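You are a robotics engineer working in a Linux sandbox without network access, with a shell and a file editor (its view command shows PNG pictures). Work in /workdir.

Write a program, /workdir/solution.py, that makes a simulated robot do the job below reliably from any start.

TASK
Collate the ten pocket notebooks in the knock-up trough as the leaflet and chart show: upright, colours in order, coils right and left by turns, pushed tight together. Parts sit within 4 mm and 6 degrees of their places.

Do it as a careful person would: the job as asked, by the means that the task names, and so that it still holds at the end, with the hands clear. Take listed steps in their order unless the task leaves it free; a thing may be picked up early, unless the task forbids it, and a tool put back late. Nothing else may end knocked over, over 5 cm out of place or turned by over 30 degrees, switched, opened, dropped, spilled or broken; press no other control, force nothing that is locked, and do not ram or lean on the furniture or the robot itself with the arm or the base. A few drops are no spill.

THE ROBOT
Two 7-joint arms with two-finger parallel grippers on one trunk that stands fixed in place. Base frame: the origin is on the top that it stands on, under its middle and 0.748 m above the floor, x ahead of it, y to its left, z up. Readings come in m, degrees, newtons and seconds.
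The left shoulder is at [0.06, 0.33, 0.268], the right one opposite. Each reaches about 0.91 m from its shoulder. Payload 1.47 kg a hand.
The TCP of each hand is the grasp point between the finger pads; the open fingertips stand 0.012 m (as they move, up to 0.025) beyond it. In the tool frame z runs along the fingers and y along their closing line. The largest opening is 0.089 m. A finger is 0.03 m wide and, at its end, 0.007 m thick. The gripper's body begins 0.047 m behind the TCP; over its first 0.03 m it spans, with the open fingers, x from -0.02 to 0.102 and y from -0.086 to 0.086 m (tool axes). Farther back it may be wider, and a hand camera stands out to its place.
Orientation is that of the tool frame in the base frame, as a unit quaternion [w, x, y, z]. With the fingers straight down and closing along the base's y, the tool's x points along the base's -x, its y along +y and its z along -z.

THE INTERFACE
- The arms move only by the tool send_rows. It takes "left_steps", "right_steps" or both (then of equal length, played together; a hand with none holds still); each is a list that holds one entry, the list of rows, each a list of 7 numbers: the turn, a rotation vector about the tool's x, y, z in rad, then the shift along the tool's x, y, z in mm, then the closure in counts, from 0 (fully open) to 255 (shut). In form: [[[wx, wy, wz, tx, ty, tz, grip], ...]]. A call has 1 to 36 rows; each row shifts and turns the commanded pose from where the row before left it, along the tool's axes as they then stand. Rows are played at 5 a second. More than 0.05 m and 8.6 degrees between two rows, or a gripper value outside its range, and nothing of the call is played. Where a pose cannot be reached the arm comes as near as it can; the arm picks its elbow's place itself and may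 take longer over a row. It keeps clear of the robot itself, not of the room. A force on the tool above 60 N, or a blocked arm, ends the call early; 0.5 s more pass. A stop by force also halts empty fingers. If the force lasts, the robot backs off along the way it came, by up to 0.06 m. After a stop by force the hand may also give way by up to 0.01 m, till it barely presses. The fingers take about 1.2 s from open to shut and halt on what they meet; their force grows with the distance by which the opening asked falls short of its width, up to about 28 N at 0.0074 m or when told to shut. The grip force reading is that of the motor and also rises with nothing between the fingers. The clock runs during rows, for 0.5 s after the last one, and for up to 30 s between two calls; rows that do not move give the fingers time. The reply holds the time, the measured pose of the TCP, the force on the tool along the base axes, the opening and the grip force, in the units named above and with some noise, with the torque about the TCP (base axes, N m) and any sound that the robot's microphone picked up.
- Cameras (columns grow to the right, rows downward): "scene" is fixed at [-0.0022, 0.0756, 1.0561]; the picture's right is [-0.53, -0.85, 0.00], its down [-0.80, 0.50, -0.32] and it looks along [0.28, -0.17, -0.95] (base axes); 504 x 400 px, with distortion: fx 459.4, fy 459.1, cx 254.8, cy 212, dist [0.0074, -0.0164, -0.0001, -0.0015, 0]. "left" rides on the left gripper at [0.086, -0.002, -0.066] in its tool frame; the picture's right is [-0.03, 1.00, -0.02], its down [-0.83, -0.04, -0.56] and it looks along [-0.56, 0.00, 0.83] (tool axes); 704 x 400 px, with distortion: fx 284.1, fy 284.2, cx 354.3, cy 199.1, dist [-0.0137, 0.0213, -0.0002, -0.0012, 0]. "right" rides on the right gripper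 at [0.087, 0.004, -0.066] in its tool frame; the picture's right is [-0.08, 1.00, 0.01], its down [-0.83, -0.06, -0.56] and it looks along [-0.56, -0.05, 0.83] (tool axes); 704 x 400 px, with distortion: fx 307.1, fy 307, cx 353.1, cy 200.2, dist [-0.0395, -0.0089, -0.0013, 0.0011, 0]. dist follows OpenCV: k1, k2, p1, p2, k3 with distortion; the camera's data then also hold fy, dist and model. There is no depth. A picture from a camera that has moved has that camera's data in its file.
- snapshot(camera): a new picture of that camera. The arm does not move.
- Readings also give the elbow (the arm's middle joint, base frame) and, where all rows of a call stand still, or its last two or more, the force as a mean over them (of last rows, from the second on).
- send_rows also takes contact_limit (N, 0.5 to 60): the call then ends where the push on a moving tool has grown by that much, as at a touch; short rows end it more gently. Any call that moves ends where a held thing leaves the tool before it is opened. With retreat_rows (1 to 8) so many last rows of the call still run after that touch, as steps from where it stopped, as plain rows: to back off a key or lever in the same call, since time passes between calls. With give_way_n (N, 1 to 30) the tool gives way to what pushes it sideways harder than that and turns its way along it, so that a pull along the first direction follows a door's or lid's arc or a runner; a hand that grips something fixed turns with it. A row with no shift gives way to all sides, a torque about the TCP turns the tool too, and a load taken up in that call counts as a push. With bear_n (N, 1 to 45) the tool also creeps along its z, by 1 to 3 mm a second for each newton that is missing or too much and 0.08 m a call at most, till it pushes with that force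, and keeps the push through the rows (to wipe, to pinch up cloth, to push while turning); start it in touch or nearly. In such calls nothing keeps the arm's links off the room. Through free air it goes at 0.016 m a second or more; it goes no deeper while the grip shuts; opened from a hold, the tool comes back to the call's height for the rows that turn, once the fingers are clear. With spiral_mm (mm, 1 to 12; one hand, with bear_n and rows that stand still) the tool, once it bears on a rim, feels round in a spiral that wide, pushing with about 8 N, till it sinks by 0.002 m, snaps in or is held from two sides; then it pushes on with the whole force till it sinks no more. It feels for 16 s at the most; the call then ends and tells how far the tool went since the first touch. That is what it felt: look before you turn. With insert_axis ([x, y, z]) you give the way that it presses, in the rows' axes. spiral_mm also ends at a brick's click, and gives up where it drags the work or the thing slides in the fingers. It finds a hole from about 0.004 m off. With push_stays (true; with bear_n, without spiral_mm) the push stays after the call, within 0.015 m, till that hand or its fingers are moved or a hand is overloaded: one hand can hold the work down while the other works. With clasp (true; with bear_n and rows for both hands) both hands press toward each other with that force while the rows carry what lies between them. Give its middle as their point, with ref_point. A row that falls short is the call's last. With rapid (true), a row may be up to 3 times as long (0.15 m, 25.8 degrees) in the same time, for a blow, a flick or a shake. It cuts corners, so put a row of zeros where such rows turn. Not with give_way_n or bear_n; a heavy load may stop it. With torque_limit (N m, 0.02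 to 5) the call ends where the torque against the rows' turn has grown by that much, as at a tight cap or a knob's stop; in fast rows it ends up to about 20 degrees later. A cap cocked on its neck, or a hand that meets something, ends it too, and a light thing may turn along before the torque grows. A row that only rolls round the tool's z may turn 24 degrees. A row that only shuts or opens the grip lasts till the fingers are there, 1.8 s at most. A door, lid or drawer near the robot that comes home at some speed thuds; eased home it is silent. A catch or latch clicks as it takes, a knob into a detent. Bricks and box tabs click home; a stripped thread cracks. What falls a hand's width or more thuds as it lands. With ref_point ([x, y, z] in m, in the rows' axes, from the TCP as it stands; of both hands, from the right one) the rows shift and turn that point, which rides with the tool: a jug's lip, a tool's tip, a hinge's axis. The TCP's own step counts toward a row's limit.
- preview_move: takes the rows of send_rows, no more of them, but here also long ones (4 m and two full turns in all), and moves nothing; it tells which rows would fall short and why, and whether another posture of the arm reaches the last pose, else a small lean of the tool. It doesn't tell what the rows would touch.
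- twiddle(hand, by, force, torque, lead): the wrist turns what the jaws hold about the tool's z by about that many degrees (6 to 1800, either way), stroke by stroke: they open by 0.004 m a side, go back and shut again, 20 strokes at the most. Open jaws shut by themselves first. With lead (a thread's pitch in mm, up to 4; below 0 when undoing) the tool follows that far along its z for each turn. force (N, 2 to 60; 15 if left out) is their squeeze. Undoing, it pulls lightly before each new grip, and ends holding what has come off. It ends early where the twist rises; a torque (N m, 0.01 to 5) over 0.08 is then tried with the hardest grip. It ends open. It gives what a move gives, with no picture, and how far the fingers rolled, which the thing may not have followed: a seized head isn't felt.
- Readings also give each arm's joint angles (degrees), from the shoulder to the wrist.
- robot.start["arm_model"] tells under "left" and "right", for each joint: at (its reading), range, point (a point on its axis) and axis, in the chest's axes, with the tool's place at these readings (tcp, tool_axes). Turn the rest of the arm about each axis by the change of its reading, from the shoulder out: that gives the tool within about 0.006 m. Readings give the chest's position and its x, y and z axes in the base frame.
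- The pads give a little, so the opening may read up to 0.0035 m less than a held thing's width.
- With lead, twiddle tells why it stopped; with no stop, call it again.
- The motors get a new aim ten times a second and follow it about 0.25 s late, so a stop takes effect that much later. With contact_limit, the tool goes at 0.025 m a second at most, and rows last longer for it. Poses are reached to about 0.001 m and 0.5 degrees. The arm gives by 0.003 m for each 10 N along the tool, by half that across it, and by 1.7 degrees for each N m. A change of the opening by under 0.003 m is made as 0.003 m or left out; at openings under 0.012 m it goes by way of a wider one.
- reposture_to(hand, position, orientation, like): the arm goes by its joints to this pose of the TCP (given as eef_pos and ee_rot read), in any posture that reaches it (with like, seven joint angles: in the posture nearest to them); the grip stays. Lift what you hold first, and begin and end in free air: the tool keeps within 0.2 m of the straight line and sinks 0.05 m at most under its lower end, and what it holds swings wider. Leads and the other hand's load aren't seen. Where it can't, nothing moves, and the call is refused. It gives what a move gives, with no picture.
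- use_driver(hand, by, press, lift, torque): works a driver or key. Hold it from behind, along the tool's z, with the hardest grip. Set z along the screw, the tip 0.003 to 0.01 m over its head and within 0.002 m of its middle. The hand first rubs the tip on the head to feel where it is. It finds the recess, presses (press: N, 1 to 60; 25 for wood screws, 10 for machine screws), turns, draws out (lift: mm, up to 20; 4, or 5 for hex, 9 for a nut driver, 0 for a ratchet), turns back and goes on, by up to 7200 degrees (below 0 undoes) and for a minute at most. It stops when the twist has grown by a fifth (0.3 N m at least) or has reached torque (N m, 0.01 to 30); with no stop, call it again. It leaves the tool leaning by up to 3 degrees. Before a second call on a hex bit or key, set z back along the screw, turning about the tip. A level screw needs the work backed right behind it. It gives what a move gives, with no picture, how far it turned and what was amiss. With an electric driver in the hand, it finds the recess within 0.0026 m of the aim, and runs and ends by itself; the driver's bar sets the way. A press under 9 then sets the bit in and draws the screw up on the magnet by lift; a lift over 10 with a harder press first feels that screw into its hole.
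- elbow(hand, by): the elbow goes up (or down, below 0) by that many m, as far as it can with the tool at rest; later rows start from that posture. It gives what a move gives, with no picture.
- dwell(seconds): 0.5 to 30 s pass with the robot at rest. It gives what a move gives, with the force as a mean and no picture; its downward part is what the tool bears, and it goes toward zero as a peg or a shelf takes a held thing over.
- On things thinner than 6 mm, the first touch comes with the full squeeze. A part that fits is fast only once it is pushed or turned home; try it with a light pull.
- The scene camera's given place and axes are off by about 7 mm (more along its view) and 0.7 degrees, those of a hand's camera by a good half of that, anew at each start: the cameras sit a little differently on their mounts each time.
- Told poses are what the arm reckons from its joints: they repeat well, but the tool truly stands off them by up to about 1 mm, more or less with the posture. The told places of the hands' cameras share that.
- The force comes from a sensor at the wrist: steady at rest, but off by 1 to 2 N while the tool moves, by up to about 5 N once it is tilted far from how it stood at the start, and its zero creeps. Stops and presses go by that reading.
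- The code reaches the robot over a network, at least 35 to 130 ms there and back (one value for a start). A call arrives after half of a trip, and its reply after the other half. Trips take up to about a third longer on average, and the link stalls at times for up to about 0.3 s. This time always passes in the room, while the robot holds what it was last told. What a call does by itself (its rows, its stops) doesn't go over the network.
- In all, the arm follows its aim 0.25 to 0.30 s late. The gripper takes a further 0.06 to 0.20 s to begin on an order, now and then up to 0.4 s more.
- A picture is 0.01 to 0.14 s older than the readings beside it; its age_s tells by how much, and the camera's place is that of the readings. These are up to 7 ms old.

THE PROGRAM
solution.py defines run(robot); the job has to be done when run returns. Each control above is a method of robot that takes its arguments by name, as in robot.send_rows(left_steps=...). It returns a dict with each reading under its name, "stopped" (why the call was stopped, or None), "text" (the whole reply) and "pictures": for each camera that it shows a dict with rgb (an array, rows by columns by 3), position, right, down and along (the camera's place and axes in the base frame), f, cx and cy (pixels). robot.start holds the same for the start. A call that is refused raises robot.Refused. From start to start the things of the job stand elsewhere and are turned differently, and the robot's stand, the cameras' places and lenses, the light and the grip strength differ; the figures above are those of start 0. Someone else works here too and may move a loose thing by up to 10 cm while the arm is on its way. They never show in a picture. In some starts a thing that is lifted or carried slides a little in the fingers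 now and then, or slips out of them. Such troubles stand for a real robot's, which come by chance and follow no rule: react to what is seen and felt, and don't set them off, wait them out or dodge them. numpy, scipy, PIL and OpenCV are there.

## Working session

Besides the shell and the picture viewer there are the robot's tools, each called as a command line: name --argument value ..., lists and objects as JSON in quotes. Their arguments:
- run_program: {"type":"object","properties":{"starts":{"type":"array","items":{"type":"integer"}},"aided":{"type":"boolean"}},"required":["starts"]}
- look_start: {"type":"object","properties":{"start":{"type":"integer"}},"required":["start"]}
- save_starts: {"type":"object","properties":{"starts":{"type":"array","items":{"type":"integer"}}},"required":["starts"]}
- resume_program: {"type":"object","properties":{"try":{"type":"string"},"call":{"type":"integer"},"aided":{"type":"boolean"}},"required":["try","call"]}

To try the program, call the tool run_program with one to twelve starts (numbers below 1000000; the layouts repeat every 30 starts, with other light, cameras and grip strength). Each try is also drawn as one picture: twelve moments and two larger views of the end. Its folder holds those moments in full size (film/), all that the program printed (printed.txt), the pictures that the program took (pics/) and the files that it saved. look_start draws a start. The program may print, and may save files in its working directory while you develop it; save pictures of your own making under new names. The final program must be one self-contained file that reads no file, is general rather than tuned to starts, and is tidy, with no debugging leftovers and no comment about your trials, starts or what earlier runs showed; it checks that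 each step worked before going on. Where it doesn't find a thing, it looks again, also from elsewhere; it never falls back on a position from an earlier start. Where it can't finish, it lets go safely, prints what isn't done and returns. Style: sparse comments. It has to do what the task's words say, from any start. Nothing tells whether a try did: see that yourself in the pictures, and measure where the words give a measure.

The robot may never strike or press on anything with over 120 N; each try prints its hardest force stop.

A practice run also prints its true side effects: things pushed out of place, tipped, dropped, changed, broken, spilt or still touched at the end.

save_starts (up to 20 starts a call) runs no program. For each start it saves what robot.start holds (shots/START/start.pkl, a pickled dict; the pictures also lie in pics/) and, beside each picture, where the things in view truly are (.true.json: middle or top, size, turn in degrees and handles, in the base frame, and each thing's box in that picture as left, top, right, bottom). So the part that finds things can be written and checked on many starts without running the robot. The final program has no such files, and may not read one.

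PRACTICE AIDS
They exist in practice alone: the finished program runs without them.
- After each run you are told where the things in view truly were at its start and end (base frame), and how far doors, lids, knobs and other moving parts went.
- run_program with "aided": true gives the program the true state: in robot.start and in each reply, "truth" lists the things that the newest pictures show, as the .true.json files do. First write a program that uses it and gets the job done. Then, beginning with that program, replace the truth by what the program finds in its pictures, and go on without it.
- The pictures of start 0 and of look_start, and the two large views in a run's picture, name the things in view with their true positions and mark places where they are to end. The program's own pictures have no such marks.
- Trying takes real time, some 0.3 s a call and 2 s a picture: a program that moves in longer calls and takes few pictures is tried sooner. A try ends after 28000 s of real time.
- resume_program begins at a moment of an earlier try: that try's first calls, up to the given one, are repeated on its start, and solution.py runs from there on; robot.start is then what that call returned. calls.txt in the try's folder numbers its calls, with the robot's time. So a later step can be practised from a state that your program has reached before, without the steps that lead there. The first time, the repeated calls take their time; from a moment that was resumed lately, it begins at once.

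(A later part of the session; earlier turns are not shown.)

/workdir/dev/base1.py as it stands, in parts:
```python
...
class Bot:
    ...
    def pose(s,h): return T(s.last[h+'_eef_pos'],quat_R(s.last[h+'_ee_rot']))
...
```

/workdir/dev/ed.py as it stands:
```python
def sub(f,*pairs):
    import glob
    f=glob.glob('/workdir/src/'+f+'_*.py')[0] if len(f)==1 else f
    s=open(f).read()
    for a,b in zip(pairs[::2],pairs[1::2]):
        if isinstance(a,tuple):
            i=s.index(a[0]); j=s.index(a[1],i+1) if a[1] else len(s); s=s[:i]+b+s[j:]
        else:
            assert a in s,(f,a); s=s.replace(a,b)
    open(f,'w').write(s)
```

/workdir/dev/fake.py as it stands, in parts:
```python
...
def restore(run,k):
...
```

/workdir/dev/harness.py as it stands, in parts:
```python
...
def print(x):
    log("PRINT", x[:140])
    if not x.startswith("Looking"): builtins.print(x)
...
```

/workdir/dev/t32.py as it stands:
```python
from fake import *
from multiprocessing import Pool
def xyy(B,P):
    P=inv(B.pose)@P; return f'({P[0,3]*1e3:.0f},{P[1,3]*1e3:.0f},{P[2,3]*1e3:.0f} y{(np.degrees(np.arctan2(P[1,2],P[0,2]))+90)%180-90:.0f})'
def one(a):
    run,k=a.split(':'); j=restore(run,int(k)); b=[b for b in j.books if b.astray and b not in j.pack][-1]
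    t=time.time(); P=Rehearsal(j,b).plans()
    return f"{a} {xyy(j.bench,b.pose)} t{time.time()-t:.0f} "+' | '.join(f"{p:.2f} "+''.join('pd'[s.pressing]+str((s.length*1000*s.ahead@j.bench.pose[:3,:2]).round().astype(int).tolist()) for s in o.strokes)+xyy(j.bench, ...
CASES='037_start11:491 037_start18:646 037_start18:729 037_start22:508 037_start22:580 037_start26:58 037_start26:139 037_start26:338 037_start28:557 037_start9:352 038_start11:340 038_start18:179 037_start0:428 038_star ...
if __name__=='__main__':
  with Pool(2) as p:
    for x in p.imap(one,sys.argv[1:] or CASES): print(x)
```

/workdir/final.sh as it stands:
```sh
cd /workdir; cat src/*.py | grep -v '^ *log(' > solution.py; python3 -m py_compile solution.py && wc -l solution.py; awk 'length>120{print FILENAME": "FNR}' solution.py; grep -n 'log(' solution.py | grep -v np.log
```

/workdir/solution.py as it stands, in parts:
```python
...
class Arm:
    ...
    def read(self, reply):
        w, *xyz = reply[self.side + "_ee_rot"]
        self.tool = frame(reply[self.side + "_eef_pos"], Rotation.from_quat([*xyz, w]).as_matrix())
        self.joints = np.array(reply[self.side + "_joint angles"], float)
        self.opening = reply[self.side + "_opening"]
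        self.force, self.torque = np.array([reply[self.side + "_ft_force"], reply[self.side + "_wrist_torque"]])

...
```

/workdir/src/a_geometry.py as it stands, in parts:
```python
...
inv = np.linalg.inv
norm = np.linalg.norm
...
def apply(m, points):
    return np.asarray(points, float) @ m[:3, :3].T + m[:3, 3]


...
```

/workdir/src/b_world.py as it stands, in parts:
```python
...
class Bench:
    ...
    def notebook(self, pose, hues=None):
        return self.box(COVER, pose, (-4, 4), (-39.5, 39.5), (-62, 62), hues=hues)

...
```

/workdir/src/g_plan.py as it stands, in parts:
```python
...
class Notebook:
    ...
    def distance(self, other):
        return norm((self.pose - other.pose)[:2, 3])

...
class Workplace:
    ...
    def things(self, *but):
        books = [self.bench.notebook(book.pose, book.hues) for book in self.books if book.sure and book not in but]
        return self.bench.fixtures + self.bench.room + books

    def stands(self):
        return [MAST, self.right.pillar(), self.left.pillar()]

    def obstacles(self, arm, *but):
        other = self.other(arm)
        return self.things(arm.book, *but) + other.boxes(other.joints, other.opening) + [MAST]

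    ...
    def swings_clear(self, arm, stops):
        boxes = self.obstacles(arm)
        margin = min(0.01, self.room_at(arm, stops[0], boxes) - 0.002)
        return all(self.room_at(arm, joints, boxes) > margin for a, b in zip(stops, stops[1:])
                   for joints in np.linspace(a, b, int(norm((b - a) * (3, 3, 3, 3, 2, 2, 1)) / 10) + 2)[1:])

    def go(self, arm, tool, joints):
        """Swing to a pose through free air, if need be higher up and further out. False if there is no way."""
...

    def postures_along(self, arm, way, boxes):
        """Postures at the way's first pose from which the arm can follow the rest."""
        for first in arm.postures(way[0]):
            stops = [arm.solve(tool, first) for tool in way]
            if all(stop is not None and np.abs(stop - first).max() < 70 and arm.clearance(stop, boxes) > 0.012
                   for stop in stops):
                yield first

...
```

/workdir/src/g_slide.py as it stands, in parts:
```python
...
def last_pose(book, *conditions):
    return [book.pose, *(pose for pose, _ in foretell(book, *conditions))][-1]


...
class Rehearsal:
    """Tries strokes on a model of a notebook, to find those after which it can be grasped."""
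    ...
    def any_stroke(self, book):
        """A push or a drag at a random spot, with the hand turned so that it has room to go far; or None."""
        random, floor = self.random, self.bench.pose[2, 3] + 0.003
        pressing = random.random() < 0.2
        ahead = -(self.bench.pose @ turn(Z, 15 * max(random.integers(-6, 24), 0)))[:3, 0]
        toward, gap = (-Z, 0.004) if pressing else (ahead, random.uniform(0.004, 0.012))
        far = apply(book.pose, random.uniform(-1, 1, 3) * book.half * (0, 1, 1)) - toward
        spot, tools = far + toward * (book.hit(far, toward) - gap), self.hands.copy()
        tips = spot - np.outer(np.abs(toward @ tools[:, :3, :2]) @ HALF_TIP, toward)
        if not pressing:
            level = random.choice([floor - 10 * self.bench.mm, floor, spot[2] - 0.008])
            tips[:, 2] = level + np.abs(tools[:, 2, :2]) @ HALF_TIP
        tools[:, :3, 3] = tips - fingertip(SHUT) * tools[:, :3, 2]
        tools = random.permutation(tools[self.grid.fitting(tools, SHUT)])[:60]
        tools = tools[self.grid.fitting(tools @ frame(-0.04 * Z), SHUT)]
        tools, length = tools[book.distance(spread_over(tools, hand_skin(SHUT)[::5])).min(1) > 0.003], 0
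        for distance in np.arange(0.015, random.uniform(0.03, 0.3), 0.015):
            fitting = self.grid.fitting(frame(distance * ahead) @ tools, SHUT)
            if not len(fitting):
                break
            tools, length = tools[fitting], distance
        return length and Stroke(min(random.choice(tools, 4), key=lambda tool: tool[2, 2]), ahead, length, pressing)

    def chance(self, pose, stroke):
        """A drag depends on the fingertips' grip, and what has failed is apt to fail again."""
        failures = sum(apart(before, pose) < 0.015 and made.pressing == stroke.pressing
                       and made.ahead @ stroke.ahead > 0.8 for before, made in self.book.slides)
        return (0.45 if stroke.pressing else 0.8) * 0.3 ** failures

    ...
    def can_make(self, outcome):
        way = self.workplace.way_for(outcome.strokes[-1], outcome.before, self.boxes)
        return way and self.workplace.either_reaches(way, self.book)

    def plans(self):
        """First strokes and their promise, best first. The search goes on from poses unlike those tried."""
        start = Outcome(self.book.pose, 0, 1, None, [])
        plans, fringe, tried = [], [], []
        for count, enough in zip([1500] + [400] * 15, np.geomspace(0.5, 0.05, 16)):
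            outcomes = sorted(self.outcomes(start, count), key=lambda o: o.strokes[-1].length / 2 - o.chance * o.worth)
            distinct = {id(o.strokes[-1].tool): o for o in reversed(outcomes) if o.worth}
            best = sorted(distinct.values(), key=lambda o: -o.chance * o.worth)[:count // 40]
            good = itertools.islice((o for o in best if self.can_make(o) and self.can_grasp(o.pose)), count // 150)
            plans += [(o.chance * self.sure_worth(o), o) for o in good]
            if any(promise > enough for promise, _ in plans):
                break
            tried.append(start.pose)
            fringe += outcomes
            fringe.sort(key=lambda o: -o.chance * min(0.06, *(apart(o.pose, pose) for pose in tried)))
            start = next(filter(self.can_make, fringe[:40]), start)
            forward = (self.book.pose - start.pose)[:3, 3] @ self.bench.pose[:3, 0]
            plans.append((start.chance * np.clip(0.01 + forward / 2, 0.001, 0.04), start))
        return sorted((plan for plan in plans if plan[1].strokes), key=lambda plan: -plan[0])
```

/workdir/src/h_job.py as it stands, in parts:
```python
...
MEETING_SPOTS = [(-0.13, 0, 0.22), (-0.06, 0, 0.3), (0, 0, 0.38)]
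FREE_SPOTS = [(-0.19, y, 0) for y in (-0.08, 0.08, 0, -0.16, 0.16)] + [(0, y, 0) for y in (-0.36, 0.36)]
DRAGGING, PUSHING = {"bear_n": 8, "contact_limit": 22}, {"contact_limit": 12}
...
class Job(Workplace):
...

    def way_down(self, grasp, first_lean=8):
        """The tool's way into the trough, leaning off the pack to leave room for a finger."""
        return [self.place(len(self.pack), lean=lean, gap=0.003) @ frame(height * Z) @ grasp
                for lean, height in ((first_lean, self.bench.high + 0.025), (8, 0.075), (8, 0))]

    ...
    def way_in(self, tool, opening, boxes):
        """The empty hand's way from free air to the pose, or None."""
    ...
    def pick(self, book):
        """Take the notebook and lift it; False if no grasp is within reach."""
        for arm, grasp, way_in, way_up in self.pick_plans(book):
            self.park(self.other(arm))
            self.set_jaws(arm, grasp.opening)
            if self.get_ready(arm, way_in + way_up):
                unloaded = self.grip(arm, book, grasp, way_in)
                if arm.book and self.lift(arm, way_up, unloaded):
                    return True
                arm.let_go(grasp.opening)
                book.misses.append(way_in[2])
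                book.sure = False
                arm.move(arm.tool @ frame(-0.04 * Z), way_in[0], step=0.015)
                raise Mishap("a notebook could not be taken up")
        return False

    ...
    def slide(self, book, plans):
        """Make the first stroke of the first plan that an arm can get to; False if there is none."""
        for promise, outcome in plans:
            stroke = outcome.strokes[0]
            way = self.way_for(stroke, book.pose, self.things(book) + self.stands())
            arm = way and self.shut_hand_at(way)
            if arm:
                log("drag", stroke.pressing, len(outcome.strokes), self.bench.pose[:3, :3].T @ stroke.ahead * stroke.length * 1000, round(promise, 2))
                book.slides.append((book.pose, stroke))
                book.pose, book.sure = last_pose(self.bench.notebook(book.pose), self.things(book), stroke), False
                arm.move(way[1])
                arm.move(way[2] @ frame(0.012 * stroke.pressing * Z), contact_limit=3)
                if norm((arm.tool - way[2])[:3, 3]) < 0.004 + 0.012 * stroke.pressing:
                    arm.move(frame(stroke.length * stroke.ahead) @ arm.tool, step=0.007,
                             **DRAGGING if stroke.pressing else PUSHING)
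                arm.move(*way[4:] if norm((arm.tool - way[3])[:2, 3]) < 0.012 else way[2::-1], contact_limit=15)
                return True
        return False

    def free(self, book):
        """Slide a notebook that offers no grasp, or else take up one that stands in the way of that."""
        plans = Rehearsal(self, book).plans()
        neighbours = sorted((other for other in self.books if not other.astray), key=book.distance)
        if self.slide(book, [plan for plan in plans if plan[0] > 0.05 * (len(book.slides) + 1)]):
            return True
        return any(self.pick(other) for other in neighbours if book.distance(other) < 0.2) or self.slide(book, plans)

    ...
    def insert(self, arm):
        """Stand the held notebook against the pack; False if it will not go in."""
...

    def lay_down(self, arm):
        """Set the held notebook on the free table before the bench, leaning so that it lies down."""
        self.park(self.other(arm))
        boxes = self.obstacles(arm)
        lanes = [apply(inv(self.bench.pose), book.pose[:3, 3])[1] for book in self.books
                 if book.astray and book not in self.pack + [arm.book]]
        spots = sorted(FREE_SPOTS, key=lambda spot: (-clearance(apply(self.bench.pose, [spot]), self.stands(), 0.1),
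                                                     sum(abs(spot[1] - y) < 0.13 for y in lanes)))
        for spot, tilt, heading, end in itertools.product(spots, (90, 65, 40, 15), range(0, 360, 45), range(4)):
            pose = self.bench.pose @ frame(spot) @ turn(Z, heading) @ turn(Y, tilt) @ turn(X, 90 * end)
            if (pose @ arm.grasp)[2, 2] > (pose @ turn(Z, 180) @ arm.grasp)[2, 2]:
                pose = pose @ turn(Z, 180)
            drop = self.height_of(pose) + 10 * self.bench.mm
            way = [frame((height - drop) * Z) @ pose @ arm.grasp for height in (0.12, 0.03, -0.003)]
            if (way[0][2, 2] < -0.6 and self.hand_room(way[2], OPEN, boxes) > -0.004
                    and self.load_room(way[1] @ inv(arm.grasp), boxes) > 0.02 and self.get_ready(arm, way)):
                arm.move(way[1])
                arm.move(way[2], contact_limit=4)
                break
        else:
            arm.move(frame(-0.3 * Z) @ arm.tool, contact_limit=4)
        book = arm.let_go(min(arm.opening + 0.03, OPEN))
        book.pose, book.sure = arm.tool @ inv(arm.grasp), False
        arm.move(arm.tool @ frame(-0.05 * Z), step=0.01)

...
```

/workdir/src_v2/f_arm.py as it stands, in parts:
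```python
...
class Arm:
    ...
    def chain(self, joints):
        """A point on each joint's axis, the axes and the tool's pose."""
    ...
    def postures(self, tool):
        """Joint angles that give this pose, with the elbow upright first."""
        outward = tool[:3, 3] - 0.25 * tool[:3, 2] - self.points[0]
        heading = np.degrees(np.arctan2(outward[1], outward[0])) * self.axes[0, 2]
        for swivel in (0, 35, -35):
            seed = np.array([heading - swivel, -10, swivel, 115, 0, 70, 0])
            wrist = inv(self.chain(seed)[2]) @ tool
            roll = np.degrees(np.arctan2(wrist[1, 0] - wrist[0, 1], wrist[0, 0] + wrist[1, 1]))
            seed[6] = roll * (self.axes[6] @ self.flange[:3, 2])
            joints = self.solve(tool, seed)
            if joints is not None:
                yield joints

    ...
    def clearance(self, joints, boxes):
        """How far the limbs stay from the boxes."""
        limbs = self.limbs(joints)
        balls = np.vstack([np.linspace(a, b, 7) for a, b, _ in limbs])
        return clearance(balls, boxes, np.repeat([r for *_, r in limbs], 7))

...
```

```bash
cd /workdir && cat > /tmp/e.py <<'EOF'
import sys; sys.path.insert(0,'/workdir/dev')
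from ed import sub
sub('/workdir/src/f_arm.py','''"""Joint angles that give this pose, with the elbow upright first."""''','''"""Joint angles that give this pose without turning to the rear, with the elbow upright first."""''',
'''            if joints is not None:
                yield joints''','''            if joints is not None and -70 < joints[0] + joints[2] < 110:
                yield joints''')
sub('/workdir/src/g_plan.py',
'''    def postures_along(self, arm, way, boxes):''','''    def has_elbow_room(self, arm, joints):
        """The more an arm is folded, the further it swings its elbow of its own accord."""
        elbow = arm.chain(joints)[0][3]
        return clearance(elbow[None], self.bench.room, 0.08 + 0.004 * max(joints[3] - 145, 0)) > 0

    def postures_along(self, arm, way, boxes):''',
'''> 0.012
                   for stop in stops):''','''> 0.012
                   and self.has_elbow_room(arm, stop) for stop in stops):''')
sub('/workdir/src/h_job.py',
'''FREE_SPOTS = [(-0.19, y, 0) for y in (-0.08, 0.08, 0, -0.16, 0.16)] + [(0, y, 0) for y in (-0.36, 0.36)]''',
'''FREE_SPOTS = ([(-0.19, y, 0) for y in (-0.08, 0.08, 0, -0.16, 0.16)]
              + [(x, y, 0) for x in (0.04, -0.11) for y in (-0.36, 0.36)])''',
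'''    def way_down(self''','''    def strays(self, *but):
        return [book for book in self.books if book.astray and book not in [*self.pack, *but]]

    def doubt(self, book):
        """The notebook may have moved, and so may the strays next to it."""
        for other in [book, *self.strays()]:
            other.sure = other.sure and book.distance(other) > 0.12

    def way_down(self''',
'''                book.misses.append(way_in[2])
                book.sure = False
''','''                book.misses.append(way_in[2])
                self.doubt(book)
''',
'''                book.pose, book.sure = last_pose(self.bench.notebook(book.pose), self.things(book), stroke), False
''','''                end = last_pose(self.bench.notebook(book.pose), self.things(book), stroke)
                for book.pose in (book.pose, end):
                    self.doubt(book)
''',
'''        neighbours = sorted((other for other in self.books if not other.astray), key=book.distance)
''','''        neighbours = sorted((other for other in self.books if other not in [*self.pack, book]), key=book.distance)
''',
'''        boxes = self.obstacles(arm)
        lanes = [apply(inv(self.bench.pose), book.pose[:3, 3])[1] for book in self.books
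                 if book.astray and book not in self.pack + [arm.book]]
        spots = sorted(FREE_SPOTS, key=lambda spot: (-clearance(apply(self.bench.pose, [spot]), self.stands(), 0.1),
                                                     sum(abs(spot[1] - y) < 0.13 for y in lanes)))
''','''        boxes, spots = self.obstacles(arm), sorted(FREE_SPOTS, key=lambda spot: self.crowding(spot, arm.book))
''',
'''    def lay_down(self''','''    def crowding(self, spot, book):
        """How near a spot is to the robot's stands, to other strays and to their way out to the front."""
        offsets = [apply(inv(self.bench.pose), other.pose[:3, 3]) - spot for other in self.strays(book)]
        return (sum(max(0.2 - norm(offset), 0) + 0.005 * (abs(offset[1]) < 0.13) for offset in offsets)
                - clearance(apply(self.bench.pose, [spot]), self.stands(), 0.1) / 2)

    def lay_down(self''')
sub('/workdir/src/g_slide.py','random.random() < 0.2','random.random() < 0.3',
'random.uniform(-1, 1, 3) * book.half * (0, 1, 1))','random.uniform(-1, 1, 3) * (book.half - 0.01 * pressing) * (0, 1, 1))',
'''"""A drag depends on the fingertips' grip, and what has failed is apt to fail again."""''','''"""The fingertips skid on a cover that slopes, and what has failed is apt to fail again."""''',
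'return (0.45 if stroke.pressing else 0.8) * 0.3 ** failures','return (np.interp(abs(pose[2, 0]), (0.93, 0.98), (0.25, 0.6)) if stroke.pressing else 0.8) * 0.4 ** failures',
'''            plans.append((start.chance * np.clip(0.01 + forward / 2, 0.001, 0.04), start))
        return sorted((plan for plan in plans if plan[1].strokes), key=lambda plan: -plan[0])''',
'''            plans.append((start.chance * min(0.003 + forward / 2, 0.04), start))
        return sorted((plan for plan in plans if plan[0] > 0 and plan[1].strokes), key=lambda plan: -plan[0])''')
EOF
python3 /tmp/e.py; grep -n '> slide\|> pick' runs/040_start10/log.txt | sed -n '7,20p' | tr '\n' ' '; (time python3 dev/t5.py) 2>&1 | tail -35 | cut -c1-150
```

```text
173:> pick 130   209:> pick 157   211:> slide 157   213:> pick 157   247:> pick 185   249:> slide 185   271:> pick 202   273:> slide 202   294:> pick 218   296:> slide 218   298:> pick 218   333:> pick 247   335:> slide 247   339:> slide 249   0 1111111111 r r r r r1.7 l0.3 r r r r [40] 0000000000 14 0.41 235 room 15 50 cpu 22  
1 1111111111 r r r r r r r r r r [40] 0000000000 10 0.29 201 room 50 50 cpu 6  
2 1111111111 r r r l r0.3 r r r r r [40] 0000000000 10 0.30 231 room 50 50 cpu 35  
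3 1111111111 r r r r r0.3 r r r r r [40] 0000000000 11 0.42 190 room 50 50 cpu 14  
4 1111111111 r r r r r0.3 r r r r r [40] 0000000000 10 0.32 190 room 50 50 cpu 10  
5 1111111111 r r r r r r r r r r [40] 1010101010 10 0.31 196 room 50 50 cpu 11  
6 1111111111 r r r r r0.3 r0.3 r r r r [40] 0000000010 11 0.42 199 room 50 50 cpu 26  
7 1111111111 r r r r r r r r r r [40] 0000000000 10 0.31 185 room 50 50 cpu 9  
8 1111111111 r r r r r1.7 r0.3 r r r r [40] 0000000000 11 0.39 213 room 16 39 cpu 19  
9 1111111111 r r r r0.3 r r r r r0.3 r [40] 0000000111 10 0.34 190 room 50 50 cpu 11  
10 1111111111 r r r r r0.3 r0.3 r r r r [40] 0010001011 10 0.32 200 room 50 50 cpu 10  
11 1111111111 r r r r r r r r r r [40] 0000000000 10 0.30 195 room 50 50 cpu 8  
12 1111111111 r r r r r1.7 r1.3 r0.3 r r r [40] 0000000000 12 0.41 243 room 23 47 cpu 20  
13 1111111111 r r r r r0.3 r r r r r [40] 0000001010 10 0.34 198 room 50 50 cpu 21  
14 1111111111 r0.3 r0.3 r r1.3 r r r r r0.3 r [40] 0000000010 10 0.32 194 room 50 50 cpu 19  
15 1111111111 r r r r r r r r r r [40] 0000000000 10 0.30 189 room 50 50 cpu 7  
16 1111111101 r r r r0.3 r r r r r0.3 r [40] 0000000010 10 0.31 184 room 50 50 cpu 8  
17 1111111111 r r r r0.3 r r r r r r [40] 0000000111 10 0.34 186 room 50 50 cpu 12  
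18 1111111111 r r r r0.3 r0.3 r r r r r [40] 0000011111 10 0.33 195 room 50 50 cpu 19  
19 1111111111 r r r r r r r r r r [40] 0000000000 10 0.30 207 room 50 50 cpu 6  
20 1111111111 r r r r0.3 r r r r r0.3 r [40] 0000000111 10 0.34 192 room 50 50 cpu 12  
21 1111111111 r r r r r r r r r r [40] 0000000000 10 0.29 186 room 50 50 cpu 6  
22 1111111111 r r r r r r r r r r [40] 0010101010 10 0.30 199 room 50 50 cpu 6  
23 1111111111 r r r r r0.3 r r r r r [40] 0000000000 11 0.44 200 room 50 50 cpu 17  
24 1111111111 r r r r r0.3 r r r r r [40] 0000001010 10 0.33 207 room 50 50 cpu 7  
25 1111111101 r r0.3 r r1.3 r r r r r0.3 r [40] 0000000010 10 0.32 193 room 50 50 cpu 17  
26 1111111111 r r r r0.3 r r r r r0.3 r [40] 0000000111 10 0.33 196 room 50 50 cpu 10  
27 1111111111 r r r r r r r r r r [40] 0000000000 10 0.30 201 room 23 50 cpu 11  
28 1111111111 r r r r r r r r r r [40] 1010101020 10 0.30 201 room 50 50 cpu 11  
29 1111111111 r r r r r r r r r r [40] 0000000000 11 0.43 202 room 50 50 cpu 18  

real	3m34.162s
user	6m47.195s
sys	0m0.163s
```

```bash
cd /workdir && cat > /tmp/e.py <<'EOF'
import sys; sys.path.insert(0,'/workdir/dev')
from ed import sub
sub('/workdir/src/h_job.py',
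'''                for book.pose in (book.pose, end):
                    self.doubt(book)
''','''                self.doubt(book)
                book.pose = end
                self.doubt(book)
''')
EOF
python3 /tmp/e.py; grep -n "def doubt\|def crowding\|def has_elbow_room" src/*.py; timeout 560 python3 dev/t32.py 040_start10:157 040_start10:185 040_start10:247 040_start26:332 040_start26:439 038_start11:340 2>&1 | cut -c1-260
```

```text
src/g_plan.py:118:    def has_elbow_room(self, arm, joints):
src/h_job.py:66:    def doubt(self, book):
src/h_job.py:285:    def crowding(self, spot, book):
040_start10:157 (100,-81,2 y13) t29 0.01 d[-17, 5](88,-77,1 y18) | 0.01 d[-17, -5](88,-85,2 y17)
040_start10:185 (-1,333,-6 y-90) t103 0.75 p[-66, 38](-44,368,-6 y74) | 0.75 p[-76, 0](-30,345,-6 y62)
040_start10:247 (-1,333,-6 y-90) t40 0.44 p[-76, 0]p[38, 66]p[11, -11](11,379,-6 y44) | 0.11 p[-76, 0]p[38, 66]p[-23, -13](-7,380,-6 y43)
multiprocessing.pool.RemoteTraceback: 
"""
Traceback (most recent call last):
  File "/workdir/dev/t32.py", line 6, in one
    run,k=a.split(':'); j=restore(run,int(k)); b=[b for b in j.books if b.astray and b not in j.pack][-1]
                          ~~~~~~~^^^^^^^^^^^^
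  File "/workdir/dev/fake.py", line 36, in restore
    d=pickle.load(open(f'runs/{run}/k{k}.pkl','rb')); r=Fake.__new__(Fake)
                  ~~~~^^^^^^^^^^^^^^^^^^^^^^^^^^^^^
FileNotFoundError: [Errno 2] No such file or directory: 'runs/040_start26/k332.pkl'
"""

The above exception was the direct cause of the following exception:

Traceback (most recent call last):
  File "/workdir/dev/t32.py", line 12, in <module>
    for x in p.imap(one,sys.argv[1:] or CASES): print(x)
             ~~~~~~^^^^^^^^^^^^^^^^^^^^^^^^^^^
FileNotFoundError: [Errno 2] No such file or directory: 'runs/040_start26/k332.pkl'
```

```bash
cd /workdir && sed -i 's/b=\[b for b in j.books if b.astray and b not in j.pack\]\[-1\]/b=next(filter(j.is_due,j.strays()))/' dev/t32.py && cat > /tmp/t.py <<'EOF'
import sys; sys.path.insert(0,'dev')
from t32 import *
j=restore('040_start10',247); b=next(filter(j.is_due,j.strays())); R=Rehearsal(j,b)
f=R.outcomes
def outcomes(start,count):
    O=list(f(start,count)); best=sorted(O,key=lambda o:(inv(j.bench.pose)@o.pose)[0,3])[:1]
    print(xyy(j.bench,start.pose),round(start.chance,2),len(O),len({id(o.strokes[-1].tool) for o in O}),[xyy(j.bench,o.pose)+'pd'[o.strokes[-1].pressing]+str(bool(R.can_make(o))) for o in best]); return O
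R.outcomes=outcomes
print([(round(p,3),xyy(j.bench,o.pose)) for p,o in R.plans()])
EOF
python3 /tmp/t.py; grep '> slide' runs/040_start26/log.txt | head -6 | tr '\n' ' '
```

```text
(104,-86,0 y15) 1 1496 382 ['(-58,-93,10 y1)dFalse']
(85,-54,5 y58) 0.8 319 94 ['(68,-82,2 y18)dTrue']
(169,-69,-5 y18) 0.8 48 31 ['(156,-69,-6 y17)dTrue']
(138,-94,-1 y-14) 0.8 297 96 ['(73,-101,-1 y0)dTrue']
(120,-10,-0 y80) 0.64 43 30 ['(99,-35,23 y87)dTrue']
(40,-91,0 y10) 0.6 599 121 ['(-150,-94,-6 y2)pFalse']
[(np.float64(0.436), '(-123,-103,0 y12)'), (np.float64(0.301), '(-130,-101,0 y8)'), (np.float64(0.144), '(98,-100,-1 y-3)'), (np.float64(0.021), '(40,-91,0 y10)'), (np.float64(0.01), '(85,-54,5 y58)')]
> slide 328   > slide 359   > slide 385   > slide 410   > slide 438   > slide 464   
```

```bash
cd /workdir && sh final.sh && cp solution.py final_v3.py && rm -rf src_v3 && cp -r src src_v3 && python3 - <<'EOF'
import ast,re,collections
s=open('/workdir/solution.py').read(); t=ast.parse(s)
names=collections.Counter(re.findall(r'[A-Za-z_]\w*',s))
for n in ast.walk(t):
    if isinstance(n,(ast.FunctionDef,ast.ClassDef)) and names[n.name]<2: print('unused',n.name)
    if isinstance(n,ast.Name) and isinstance(n.ctx,ast.Store) and names[n.id]<2: print('unused',n.id)
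    if isinstance(n,ast.Attribute) and isinstance(n.ctx,ast.Store) and names[n.attr]<2: print('unused',n.attr)
EOF
```

```text
1588 solution.py
```

run_program --starts '[200,201,202,203,204,205,206,207,208,209,210,211]'

```text
start 200: the program ran to its end; ended at 460 s after 251 calls; force stops 0; side effects: none; picture: runs/041_start200/film.png
truly, at the start (base frame, m): pocket notebook middle [0.225, 0.213, 0.07], turned -78.0 degrees; pocket notebook middle [0.267, 0.222, 0.07], turned -78.0 degrees; pocket notebook middle [0.308, 0.231, 0.07], turned -78.0 degrees; pocket notebook middle [0.142, 0.195, 0.07], turned -78.0 degrees; pocket notebook middle [0.228, -0.196, 0.07], turned -78.0 degrees; pocket notebook middle [0.269, -0.187, 0.07], turned -78.0 degrees; pocket notebook middle [0.311, -0.178, 0.07], turned -78.0 degrees; pocket notebook middle [0.353, -0.168, 0.07], turned -78.0 degrees; pocket notebook middle [0.183, 0.204, 0.07], turned -78.0 degrees; pocket notebook middle [0.394, -0.159, 0.07], turned -78.0 degrees; leaflet middle [0.481, 0.278, 0.201], turned -77.0 degrees; collating chart middle [0.577, -0.145, 0.191], turned -78.0 degrees
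truly, at the end (base frame, m): pocket notebook middle [0.316, 0.027, 0.082], turned 102.0 degrees; pocket notebook middle [0.308, 0.026, 0.085], turned -78.0 degrees; pocket notebook middle [0.3, 0.026, 0.088], turned 102.0 degrees; pocket notebook middle [0.292, 0.023, 0.091], turned -78.0 degrees; pocket notebook middle [0.284, 0.021, 0.094], turned 102.0 degrees; pocket notebook middle [0.276, 0.02, 0.097], turned -78.0 degrees; pocket notebook middle [0.269, 0.017, 0.099], turned 102.0 degrees; pocket notebook middle [0.261, 0.015, 0.102], turned -78.0 degrees; pocket notebook middle [0.253, 0.014, 0.105], turned 102.0 degrees; pocket notebook middle [0.245, 0.013, 0.108], turned -78.0 degrees

start 201: the program ran to its end; ended at 400 s after 228 calls; force stops 0; side effects: none; picture: runs/041_start201/film.png
truly, at the start (base frame, m): pocket notebook middle [0.284, 0.188, 0.06], turned -76.0 degrees; pocket notebook middle [0.321, 0.197, 0.06], turned -76.0 degrees; pocket notebook middle [0.358, 0.206, 0.06], turned -76.0 degrees; pocket notebook middle [0.21, 0.169, 0.06], turned -76.0 degrees; pocket notebook middle [0.307, -0.219, 0.06], turned -76.0 degrees; pocket notebook middle [0.344, -0.21, 0.06], turned -76.0 degrees; pocket notebook middle [0.381, -0.201, 0.06], turned -76.0 degrees; pocket notebook middle [0.418, -0.191, 0.06], turned -76.0 degrees; pocket notebook middle [0.247, 0.178, 0.06], turned -76.0 degrees; pocket notebook middle [0.455, -0.182, 0.06], turned -76.0 degrees; leaflet middle [0.551, 0.25, 0.201], turned -76.0 degrees; collating chart middle [0.646, -0.161, 0.191], turned -76.0 degrees
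truly, at the end (base frame, m): pocket notebook middle [0.375, 0.003, 0.071], turned 104.0 degrees; pocket notebook middle [0.368, 0.003, 0.073], turned -76.0 degrees; pocket notebook middle [0.361, 0.0, 0.076], turned 104.0 degrees; pocket notebook middle [0.354, -0.002, 0.079], turned -76.0 degrees; pocket notebook middle [0.347, -0.003, 0.081], turned 104.0 degrees; pocket notebook middle [0.34, -0.004, 0.084], turned -76.0 degrees; pocket notebook middle [0.333, -0.006, 0.086], turned 104.0 degrees; pocket notebook middle [0.326, -0.008, 0.089], turned -76.0 degrees; pocket notebook middle [0.319, -0.01, 0.092], turned 104.0 degrees; pocket notebook middle [0.312, -0.011, 0.094], turned -76.0 degrees

start 202: the program ran to its end; ended at 593 s after 298 calls; force stops 0; side effects: none; picture: runs/041_start202/film.png
truly, at the start (base frame, m): pocket notebook middle [0.326, 0.225, 0.065], turned -99.0 degrees; pocket notebook middle [0.364, 0.219, 0.065], turned -99.0 degrees; pocket notebook middle [0.401, 0.214, 0.065], turned -99.0 degrees; pocket notebook middle [0.25, 0.237, 0.065], turned -99.0 degrees; pocket notebook middle [0.19, -0.159, 0.065], turned -99.0 degrees; pocket notebook middle [0.227, -0.164, 0.065], turned -99.0 degrees; pocket notebook middle [0.265, -0.17, 0.065], turned -99.0 degrees; pocket notebook middle [0.303, -0.176, 0.065], turned -99.0 degrees; pocket notebook middle [0.288, 0.231, 0.065], turned -99.0 degrees; pocket notebook middle [0.34, -0.182, 0.065], turned -99.0 degrees; leaflet middle [0.589, 0.18, 0.203], turned -99.0 degrees; collating chart middle [0.525, -0.236, 0.211], turned -99.0 degrees
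truly, at the end (base frame, m): pocket notebook middle [0.339, 0.02, 0.076], turned 81.0 degrees; pocket notebook middle [0.332, 0.022, 0.078], turned -99.0 degrees; pocket notebook middle [0.324, 0.022, 0.081], turned 81.0 degrees; pocket notebook middle [0.317, 0.024, 0.084], turned -99.0 degrees; pocket notebook middle [0.31, 0.024, 0.086], turned 81.0 degrees; pocket notebook middle [0.303, 0.027, 0.089], turned -99.0 degrees; pocket notebook middle [0.296, 0.027, 0.091], turned 81.0 degrees; pocket notebook middle [0.289, 0.027, 0.094], turned -99.0 degrees; pocket notebook middle [0.282, 0.029, 0.097], turned 81.0 degrees; pocket notebook middle [0.275, 0.03, 0.099], turned -99.0 degrees
Looking again: a notebook slipped out of the fingers
Looking again: a notebook slipped out of the fingers

start 203: the program ran to its end; ended at 416 s after 216 calls; force stops 0; side effects: none; picture: runs/041_start203/film.png
truly, at the start (base frame, m): pocket notebook middle [0.365, 0.17, 0.078], turned -101.0 degrees; pocket notebook middle [0.407, 0.162, 0.078], turned -101.0 degrees; pocket notebook middle [0.449, 0.154, 0.078], turned -101.0 degrees; pocket notebook middle [0.28, 0.186, 0.078], turned -101.0 degrees; pocket notebook middle [0.203, -0.206, 0.078], turned -101.0 degrees; pocket notebook middle [0.246, -0.214, 0.078], turned -101.0 degrees; pocket notebook middle [0.288, -0.223, 0.078], turned -101.0 degrees; pocket notebook middle [0.331, -0.231, 0.078], turned -101.0 degrees; pocket notebook middle [0.322, 0.178, 0.078], turned -101.0 degrees; pocket notebook middle [0.373, -0.239, 0.078], turned -101.0 degrees; collating chart middle [0.556, -0.298, 0.208], turned -100.0 degrees; leaflet middle [0.629, 0.114, 0.206], turned -101.0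 degrees
truly, at the end (base frame, m): pocket notebook middle [0.378, -0.037, 0.09], turned 79.0 degrees; pocket notebook middle [0.371, -0.034, 0.093], turned -101.0 degrees; pocket notebook middle [0.362, -0.034, 0.096], turned 79.0 degrees; pocket notebook middle [0.354, -0.032, 0.099], turned -101.0 degrees; pocket notebook middle [0.346, -0.03, 0.102], turned 79.0 degrees; pocket notebook middle [0.338, -0.03, 0.105], turned -101.0 degrees; pocket notebook middle [0.331, -0.026, 0.108], turned 79.0 degrees; pocket notebook middle [0.323, -0.025, 0.111], turned -101.0 degrees; pocket notebook middle [0.314, -0.025, 0.114], turned 79.0 degrees; pocket notebook middle [0.306, -0.022, 0.117], turned -101.0 degrees

start 204: the program ran to its end; ended at 427 s after 226 calls; force stops 0; side effects: none; picture: runs/041_start204/film.png
truly, at the start (base frame, m): pocket notebook middle [0.298, 0.194, 0.07], turned -92.0 degrees; pocket notebook middle [0.34, 0.193, 0.07], turned -92.0 degrees; pocket notebook middle [0.381, 0.191, 0.07], turned -92.0 degrees; pocket notebook middle [0.215, 0.197, 0.07], turned -92.0 degrees; pocket notebook middle [0.203, -0.203, 0.07], turned -92.0 degrees; pocket notebook middle [0.244, -0.205, 0.07], turned -92.0 degrees; pocket notebook middle [0.286, -0.206, 0.07], turned -92.0 degrees; pocket notebook middle [0.327, -0.207, 0.07], turned -92.0 degrees; pocket notebook middle [0.257, 0.195, 0.07], turned -92.0 degrees; pocket notebook middle [0.369, -0.209, 0.07], turned -92.0 degrees; collating chart middle [0.555, -0.239, 0.196], turned -92.0 degrees; leaflet middle [0.568, 0.18, 0.21], turned -92.0 degrees
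truly, at the end (base frame, m): pocket notebook middle [0.343, -0.009, 0.082], turned 88.0 degrees; pocket notebook middle [0.335, -0.007, 0.085], turned -92.0 degrees; pocket notebook middle [0.327, -0.007, 0.088], turned 88.0 degrees; pocket notebook middle [0.319, -0.007, 0.091], turned -92.0 degrees; pocket notebook middle [0.311, -0.005, 0.094], turned 88.0 degrees; pocket notebook middle [0.303, -0.007, 0.096], turned -92.0 degrees; pocket notebook middle [0.296, -0.006, 0.099], turned 88.0 degrees; pocket notebook middle [0.288, -0.006, 0.102], turned -92.0 degrees; pocket notebook middle [0.28, -0.006, 0.105], turned 88.0 degrees; pocket notebook middle [0.272, -0.005, 0.108], turned -92.0 degrees

start 205: the program ran to its end; ended at 439 s after 233 calls; force stops 0; side effects: none; picture: runs/041_start205/film.png
truly, at the start (base frame, m): pocket notebook middle [0.144, 0.161, 0.069], turned -54.0 degrees; pocket notebook middle [0.176, 0.184, 0.069], turned -54.0 degrees; pocket notebook middle [0.208, 0.208, 0.069], turned -54.0 degrees; pocket notebook middle [0.08, 0.113, 0.069], turned -54.0 degrees; pocket notebook middle [0.317, -0.209, 0.069], turned -54.0 degrees; pocket notebook middle [0.349, -0.185, 0.069], turned -54.0 degrees; pocket notebook middle [0.381, -0.162, 0.069], turned -54.0 degrees; pocket notebook middle [0.414, -0.138, 0.069], turned -54.0 degrees; pocket notebook middle [0.112, 0.137, 0.069], turned -54.0 degrees; pocket notebook middle [0.446, -0.114, 0.069], turned -54.0 degrees; leaflet middle [0.367, 0.315, 0.203], turned -53.0 degrees; collating chart middle [0.606, -0.02, 0.202], turned -52.0 degrees
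truly, at the end (base frame, m): pocket notebook middle [0.3, 0.025, 0.081], turned 126.0 degrees; pocket notebook middle [0.294, 0.022, 0.083], turned -54.0 degrees; pocket notebook middle [0.288, 0.017, 0.086], turned 126.0 degrees; pocket notebook middle [0.282, 0.012, 0.089], turned -54.0 degrees; pocket notebook middle [0.275, 0.009, 0.091], turned 126.0 degrees; pocket notebook middle [0.27, 0.004, 0.094], turned -54.0 degrees; pocket notebook middle [0.263, 0.0, 0.097], turned 126.0 degrees; pocket notebook middle [0.257, -0.004, 0.1], turned -54.0 degrees; pocket notebook middle [0.251, -0.01, 0.102], turned 126.0 degrees; pocket notebook middle [0.244, -0.013, 0.105], turned -54.0 degrees

start 206: the program ran to its end; ended at 510 s after 285 calls; force stops 0; side effects: none; picture: runs/041_start206/film.png
truly, at the start (base frame, m): pocket notebook middle [0.213, 0.192, 0.068], turned -76.0 degrees; pocket notebook middle [0.253, 0.202, 0.068], turned -76.0 degrees; pocket notebook middle [0.293, 0.212, 0.068], turned -76.0 degrees; pocket notebook middle [0.132, 0.173, 0.068], turned -76.0 degrees; pocket notebook middle [0.225, -0.216, 0.068], turned -76.0 degrees; pocket notebook middle [0.266, -0.206, 0.068], turned -76.0 degrees; pocket notebook middle [0.306, -0.197, 0.068], turned -76.0 degrees; pocket notebook middle [0.347, -0.187, 0.068], turned -76.0 degrees; pocket notebook middle [0.172, 0.183, 0.068], turned -76.0 degrees; pocket notebook middle [0.387, -0.177, 0.068], turned -76.0 degrees; leaflet middle [0.473, 0.25, 0.208], turned -76.0 degrees; collating chart middle [0.572, -0.158, 0.21], turned -76.0 degrees
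truly, at the end (base frame, m): pocket notebook middle [0.306, 0.009, 0.081], turned 104.0 degrees; pocket notebook middle [0.298, 0.007, 0.083], turned -76.0 degrees; pocket notebook middle [0.29, 0.006, 0.086], turned 104.0 degrees; pocket notebook middle [0.283, 0.002, 0.089], turned -76.0 degrees; pocket notebook middle [0.276, 0.0, 0.092], turned 104.0 degrees; pocket notebook middle [0.268, -0.001, 0.095], turned -76.0 degrees; pocket notebook middle [0.26, -0.001, 0.098], turned 104.0 degrees; pocket notebook middle [0.252, -0.004, 0.101], turned -76.0 degrees; pocket notebook middle [0.245, -0.006, 0.103], turned 104.0 degrees; pocket notebook middle [0.237, -0.006, 0.106], turned -76.0 degrees
Looking again: a notebook slipped out of the fingers
Looking again: a notebook slipped out of the fingers

start 207: the program ran to its end; ended at 440 s after 238 calls; force stops 0; side effects: none; picture: runs/041_start207/film.png
truly, at the start (base frame, m): pocket notebook middle [0.34, 0.085, 0.067], turned -90.0 degrees; pocket notebook middle [0.379, 0.085, 0.067], turned -90.0 degrees; pocket notebook middle [0.417, 0.085, 0.067], turned -90.0 degrees; pocket notebook middle [0.263, 0.084, 0.067], turned -90.0 degrees; pocket notebook middle [0.264, -0.316, 0.067], turned -90.0 degrees; pocket notebook middle [0.303, -0.316, 0.067], turned -90.0 degrees; pocket notebook middle [0.341, -0.315, 0.067], turned -90.0 degrees; pocket notebook middle [0.38, -0.315, 0.067], turned -90.0 degrees; pocket notebook middle [0.302, 0.084, 0.067], turned -90.0 degrees; pocket notebook middle [0.418, -0.315, 0.067], turned -90.0 degrees; leaflet middle [0.601, 0.089, 0.196], turned -91.0 degrees; collating chart middle [0.611, -0.317, 0.203], turned -89.0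 degrees
truly, at the end (base frame, m): pocket notebook middle [0.384, -0.116, 0.079], turned 90.0 degrees; pocket notebook middle [0.377, -0.114, 0.081], turned -90.0 degrees; pocket notebook middle [0.37, -0.114, 0.084], turned 90.0 degrees; pocket notebook middle [0.363, -0.116, 0.087], turned -90.0 degrees; pocket notebook middle [0.355, -0.115, 0.089], turned 90.0 degrees; pocket notebook middle [0.348, -0.117, 0.092], turned -90.0 degrees; pocket notebook middle [0.341, -0.114, 0.094], turned 90.0 degrees; pocket notebook middle [0.334, -0.116, 0.097], turned -90.0 degrees; pocket notebook middle [0.326, -0.115, 0.1], turned 90.0 degrees; pocket notebook middle [0.319, -0.115, 0.102], turned -90.0 degrees

start 208: the program ran to its end; ended at 428 s after 226 calls; force stops 0; side effects: none; picture: runs/041_start208/film.png
truly, at the start (base frame, m): pocket notebook middle [0.367, 0.23, 0.061], turned -104.0 degrees; pocket notebook middle [0.404, 0.221, 0.061], turned -104.0 degrees; pocket notebook middle [0.441, 0.212, 0.061], turned -104.0 degrees; pocket notebook middle [0.293, 0.248, 0.061], turned -104.0 degrees; pocket notebook middle [0.197, -0.14, 0.061], turned -104.0 degrees; pocket notebook middle [0.234, -0.149, 0.061], turned -104.0 degrees; pocket notebook middle [0.271, -0.158, 0.061], turned -104.0 degrees; pocket notebook middle [0.308, -0.167, 0.061], turned -104.0 degrees; pocket notebook middle [0.33, 0.239, 0.061], turned -104.0 degrees; pocket notebook middle [0.345, -0.177, 0.061], turned -104.0 degrees; leaflet middle [0.62, 0.154, 0.201], turned -105.0 degrees; collating chart middle [0.524, -0.239, 0.194], turned -104.0 degrees
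truly, at the end (base frame, m): pocket notebook middle [0.362, 0.026, 0.072], turned 76.0 degrees; pocket notebook middle [0.355, 0.028, 0.074], turned -104.0 degrees; pocket notebook middle [0.347, 0.028, 0.077], turned 76.0 degrees; pocket notebook middle [0.341, 0.032, 0.08], turned -104.0 degrees; pocket notebook middle [0.333, 0.031, 0.082], turned 76.0 degrees; pocket notebook middle [0.327, 0.035, 0.085], turned -104.0 degrees; pocket notebook middle [0.32, 0.036, 0.088], turned 76.0 degrees; pocket notebook middle [0.313, 0.039, 0.09], turned -104.0 degrees; pocket notebook middle [0.305, 0.038, 0.093], turned 76.0 degrees; pocket notebook middle [0.298, 0.04, 0.095], turned -104.0 degrees

start 209: the program ran to its end; ended at 399 s after 216 calls; force stops 0; side effects: none; picture: runs/041_start209/film.png
truly, at the start (base frame, m): pocket notebook middle [0.389, 0.173, 0.073], turned -103.0 degrees; pocket notebook middle [0.43, 0.164, 0.073], turned -103.0 degrees; pocket notebook middle [0.47, 0.155, 0.073], turned -103.0 degrees; pocket notebook middle [0.307, 0.192, 0.073], turned -103.0 degrees; pocket notebook middle [0.219, -0.198, 0.073], turned -103.0 degrees; pocket notebook middle [0.26, -0.208, 0.073], turned -103.0 degrees; pocket notebook middle [0.301, -0.217, 0.073], turned -103.0 degrees; pocket notebook middle [0.341, -0.226, 0.073], turned -103.0 degrees; pocket notebook middle [0.348, 0.183, 0.073], turned -103.0 degrees; pocket notebook middle [0.382, -0.235, 0.073], turned -103.0 degrees; collating chart middle [0.555, -0.28, 0.196], turned -105.0 degrees; leaflet middle [0.647, 0.119, 0.198], turned -103.0 degrees
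truly, at the end (base frame, m): pocket notebook middle [0.395, -0.033, 0.085], turned 77.0 degrees; pocket notebook middle [0.387, -0.032, 0.088], turned -103.0 degrees; pocket notebook middle [0.379, -0.029, 0.09], turned 77.0 degrees; pocket notebook middle [0.372, -0.026, 0.093], turned -103.0 degrees; pocket notebook middle [0.364, -0.027, 0.096], turned 77.0 degrees; pocket notebook middle [0.356, -0.025, 0.099], turned -103.0 degrees; pocket notebook middle [0.349, -0.022, 0.102], turned 77.0 degrees; pocket notebook middle [0.341, -0.021, 0.105], turned -103.0 degrees; pocket notebook middle [0.333, -0.02, 0.108], turned 77.0 degrees; pocket notebook middle [0.326, -0.016, 0.11], turned -103.0 degrees

start 210: the program ran to its end; ended at 424 s after 226 calls; force stops 0; side effects: none; picture: runs/041_start210/film.png
truly, at the start (base frame, m): pocket notebook middle [0.308, 0.08, 0.066], turned -97.0 degrees; pocket notebook middle [0.348, 0.076, 0.066], turned -97.0 degrees; pocket notebook middle [0.389, 0.071, 0.066], turned -97.0 degrees; pocket notebook middle [0.227, 0.09, 0.066], turned -97.0 degrees; pocket notebook middle [0.181, -0.308, 0.066], turned -97.0 degrees; pocket notebook middle [0.222, -0.312, 0.066], turned -97.0 degrees; pocket notebook middle [0.262, -0.317, 0.066], turned -97.0 degrees; pocket notebook middle [0.303, -0.322, 0.066], turned -97.0 degrees; pocket notebook middle [0.267, 0.085, 0.066], turned -97.0 degrees; pocket notebook middle [0.344, -0.326, 0.066], turned -97.0 degrees; collating chart middle [0.525, -0.372, 0.196], turned -97.0 degrees; leaflet middle [0.573, 0.045, 0.201], turned -97.0 degrees
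truly, at the end (base frame, m): pocket notebook middle [0.332, -0.122, 0.077], turned 83.0 degrees; pocket notebook middle [0.324, -0.122, 0.08], turned -96.0 degrees; pocket notebook middle [0.316, -0.122, 0.083], turned 84.0 degrees; pocket notebook middle [0.309, -0.121, 0.086], turned -96.0 degrees; pocket notebook middle [0.301, -0.119, 0.089], turned 84.0 degrees; pocket notebook middle [0.293, -0.12, 0.091], turned -96.0 degrees; pocket notebook middle [0.286, -0.119, 0.094], turned 84.0 degrees; pocket notebook middle [0.278, -0.117, 0.097], turned -96.0 degrees; pocket notebook middle [0.27, -0.117, 0.1], turned 84.0 degrees; pocket notebook middle [0.263, -0.115, 0.103], turned -96.0 degrees

start 211: the program ran to its end; ended at 392 s after 216 calls; force stops 0; side effects: none; picture: runs/041_start211/film.png
truly, at the start (base frame, m): pocket notebook middle [0.378, 0.217, 0.061], turned -96.0 degrees; pocket notebook middle [0.415, 0.212, 0.061], turned -96.0 degrees; pocket notebook middle [0.452, 0.208, 0.061], turned -96.0 degrees; pocket notebook middle [0.304, 0.225, 0.061], turned -96.0 degrees; pocket notebook middle [0.26, -0.173, 0.061], turned -96.0 degrees; pocket notebook middle [0.297, -0.177, 0.061], turned -96.0 degrees; pocket notebook middle [0.334, -0.181, 0.061], turned -96.0 degrees; pocket notebook middle [0.372, -0.185, 0.061], turned -96.0 degrees; pocket notebook middle [0.341, 0.221, 0.061], turned -96.0 degrees; pocket notebook middle [0.409, -0.189, 0.061], turned -96.0 degrees; leaflet middle [0.643, 0.182, 0.206], turned -96.0 degrees; collating chart middle [0.594, -0.23, 0.195], turned -95.0 degrees
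truly, at the end (base frame, m): pocket notebook middle [0.399, 0.013, 0.072], turned 84.0 degrees; pocket notebook middle [0.392, 0.013, 0.074], turned -96.0 degrees; pocket notebook middle [0.385, 0.013, 0.077], turned 84.0 degrees; pocket notebook middle [0.378, 0.015, 0.079], turned -96.0 degrees; pocket notebook middle [0.371, 0.015, 0.082], turned 84.0 degrees; pocket notebook middle [0.364, 0.017, 0.084], turned -96.0 degrees; pocket notebook middle [0.357, 0.017, 0.087], turned 84.0 degrees; pocket notebook middle [0.35, 0.019, 0.089], turned -96.0 degrees; pocket notebook middle [0.343, 0.019, 0.092], turned 84.0 degrees; pocket notebook middle [0.336, 0.019, 0.095], turned -96.0 degrees
```

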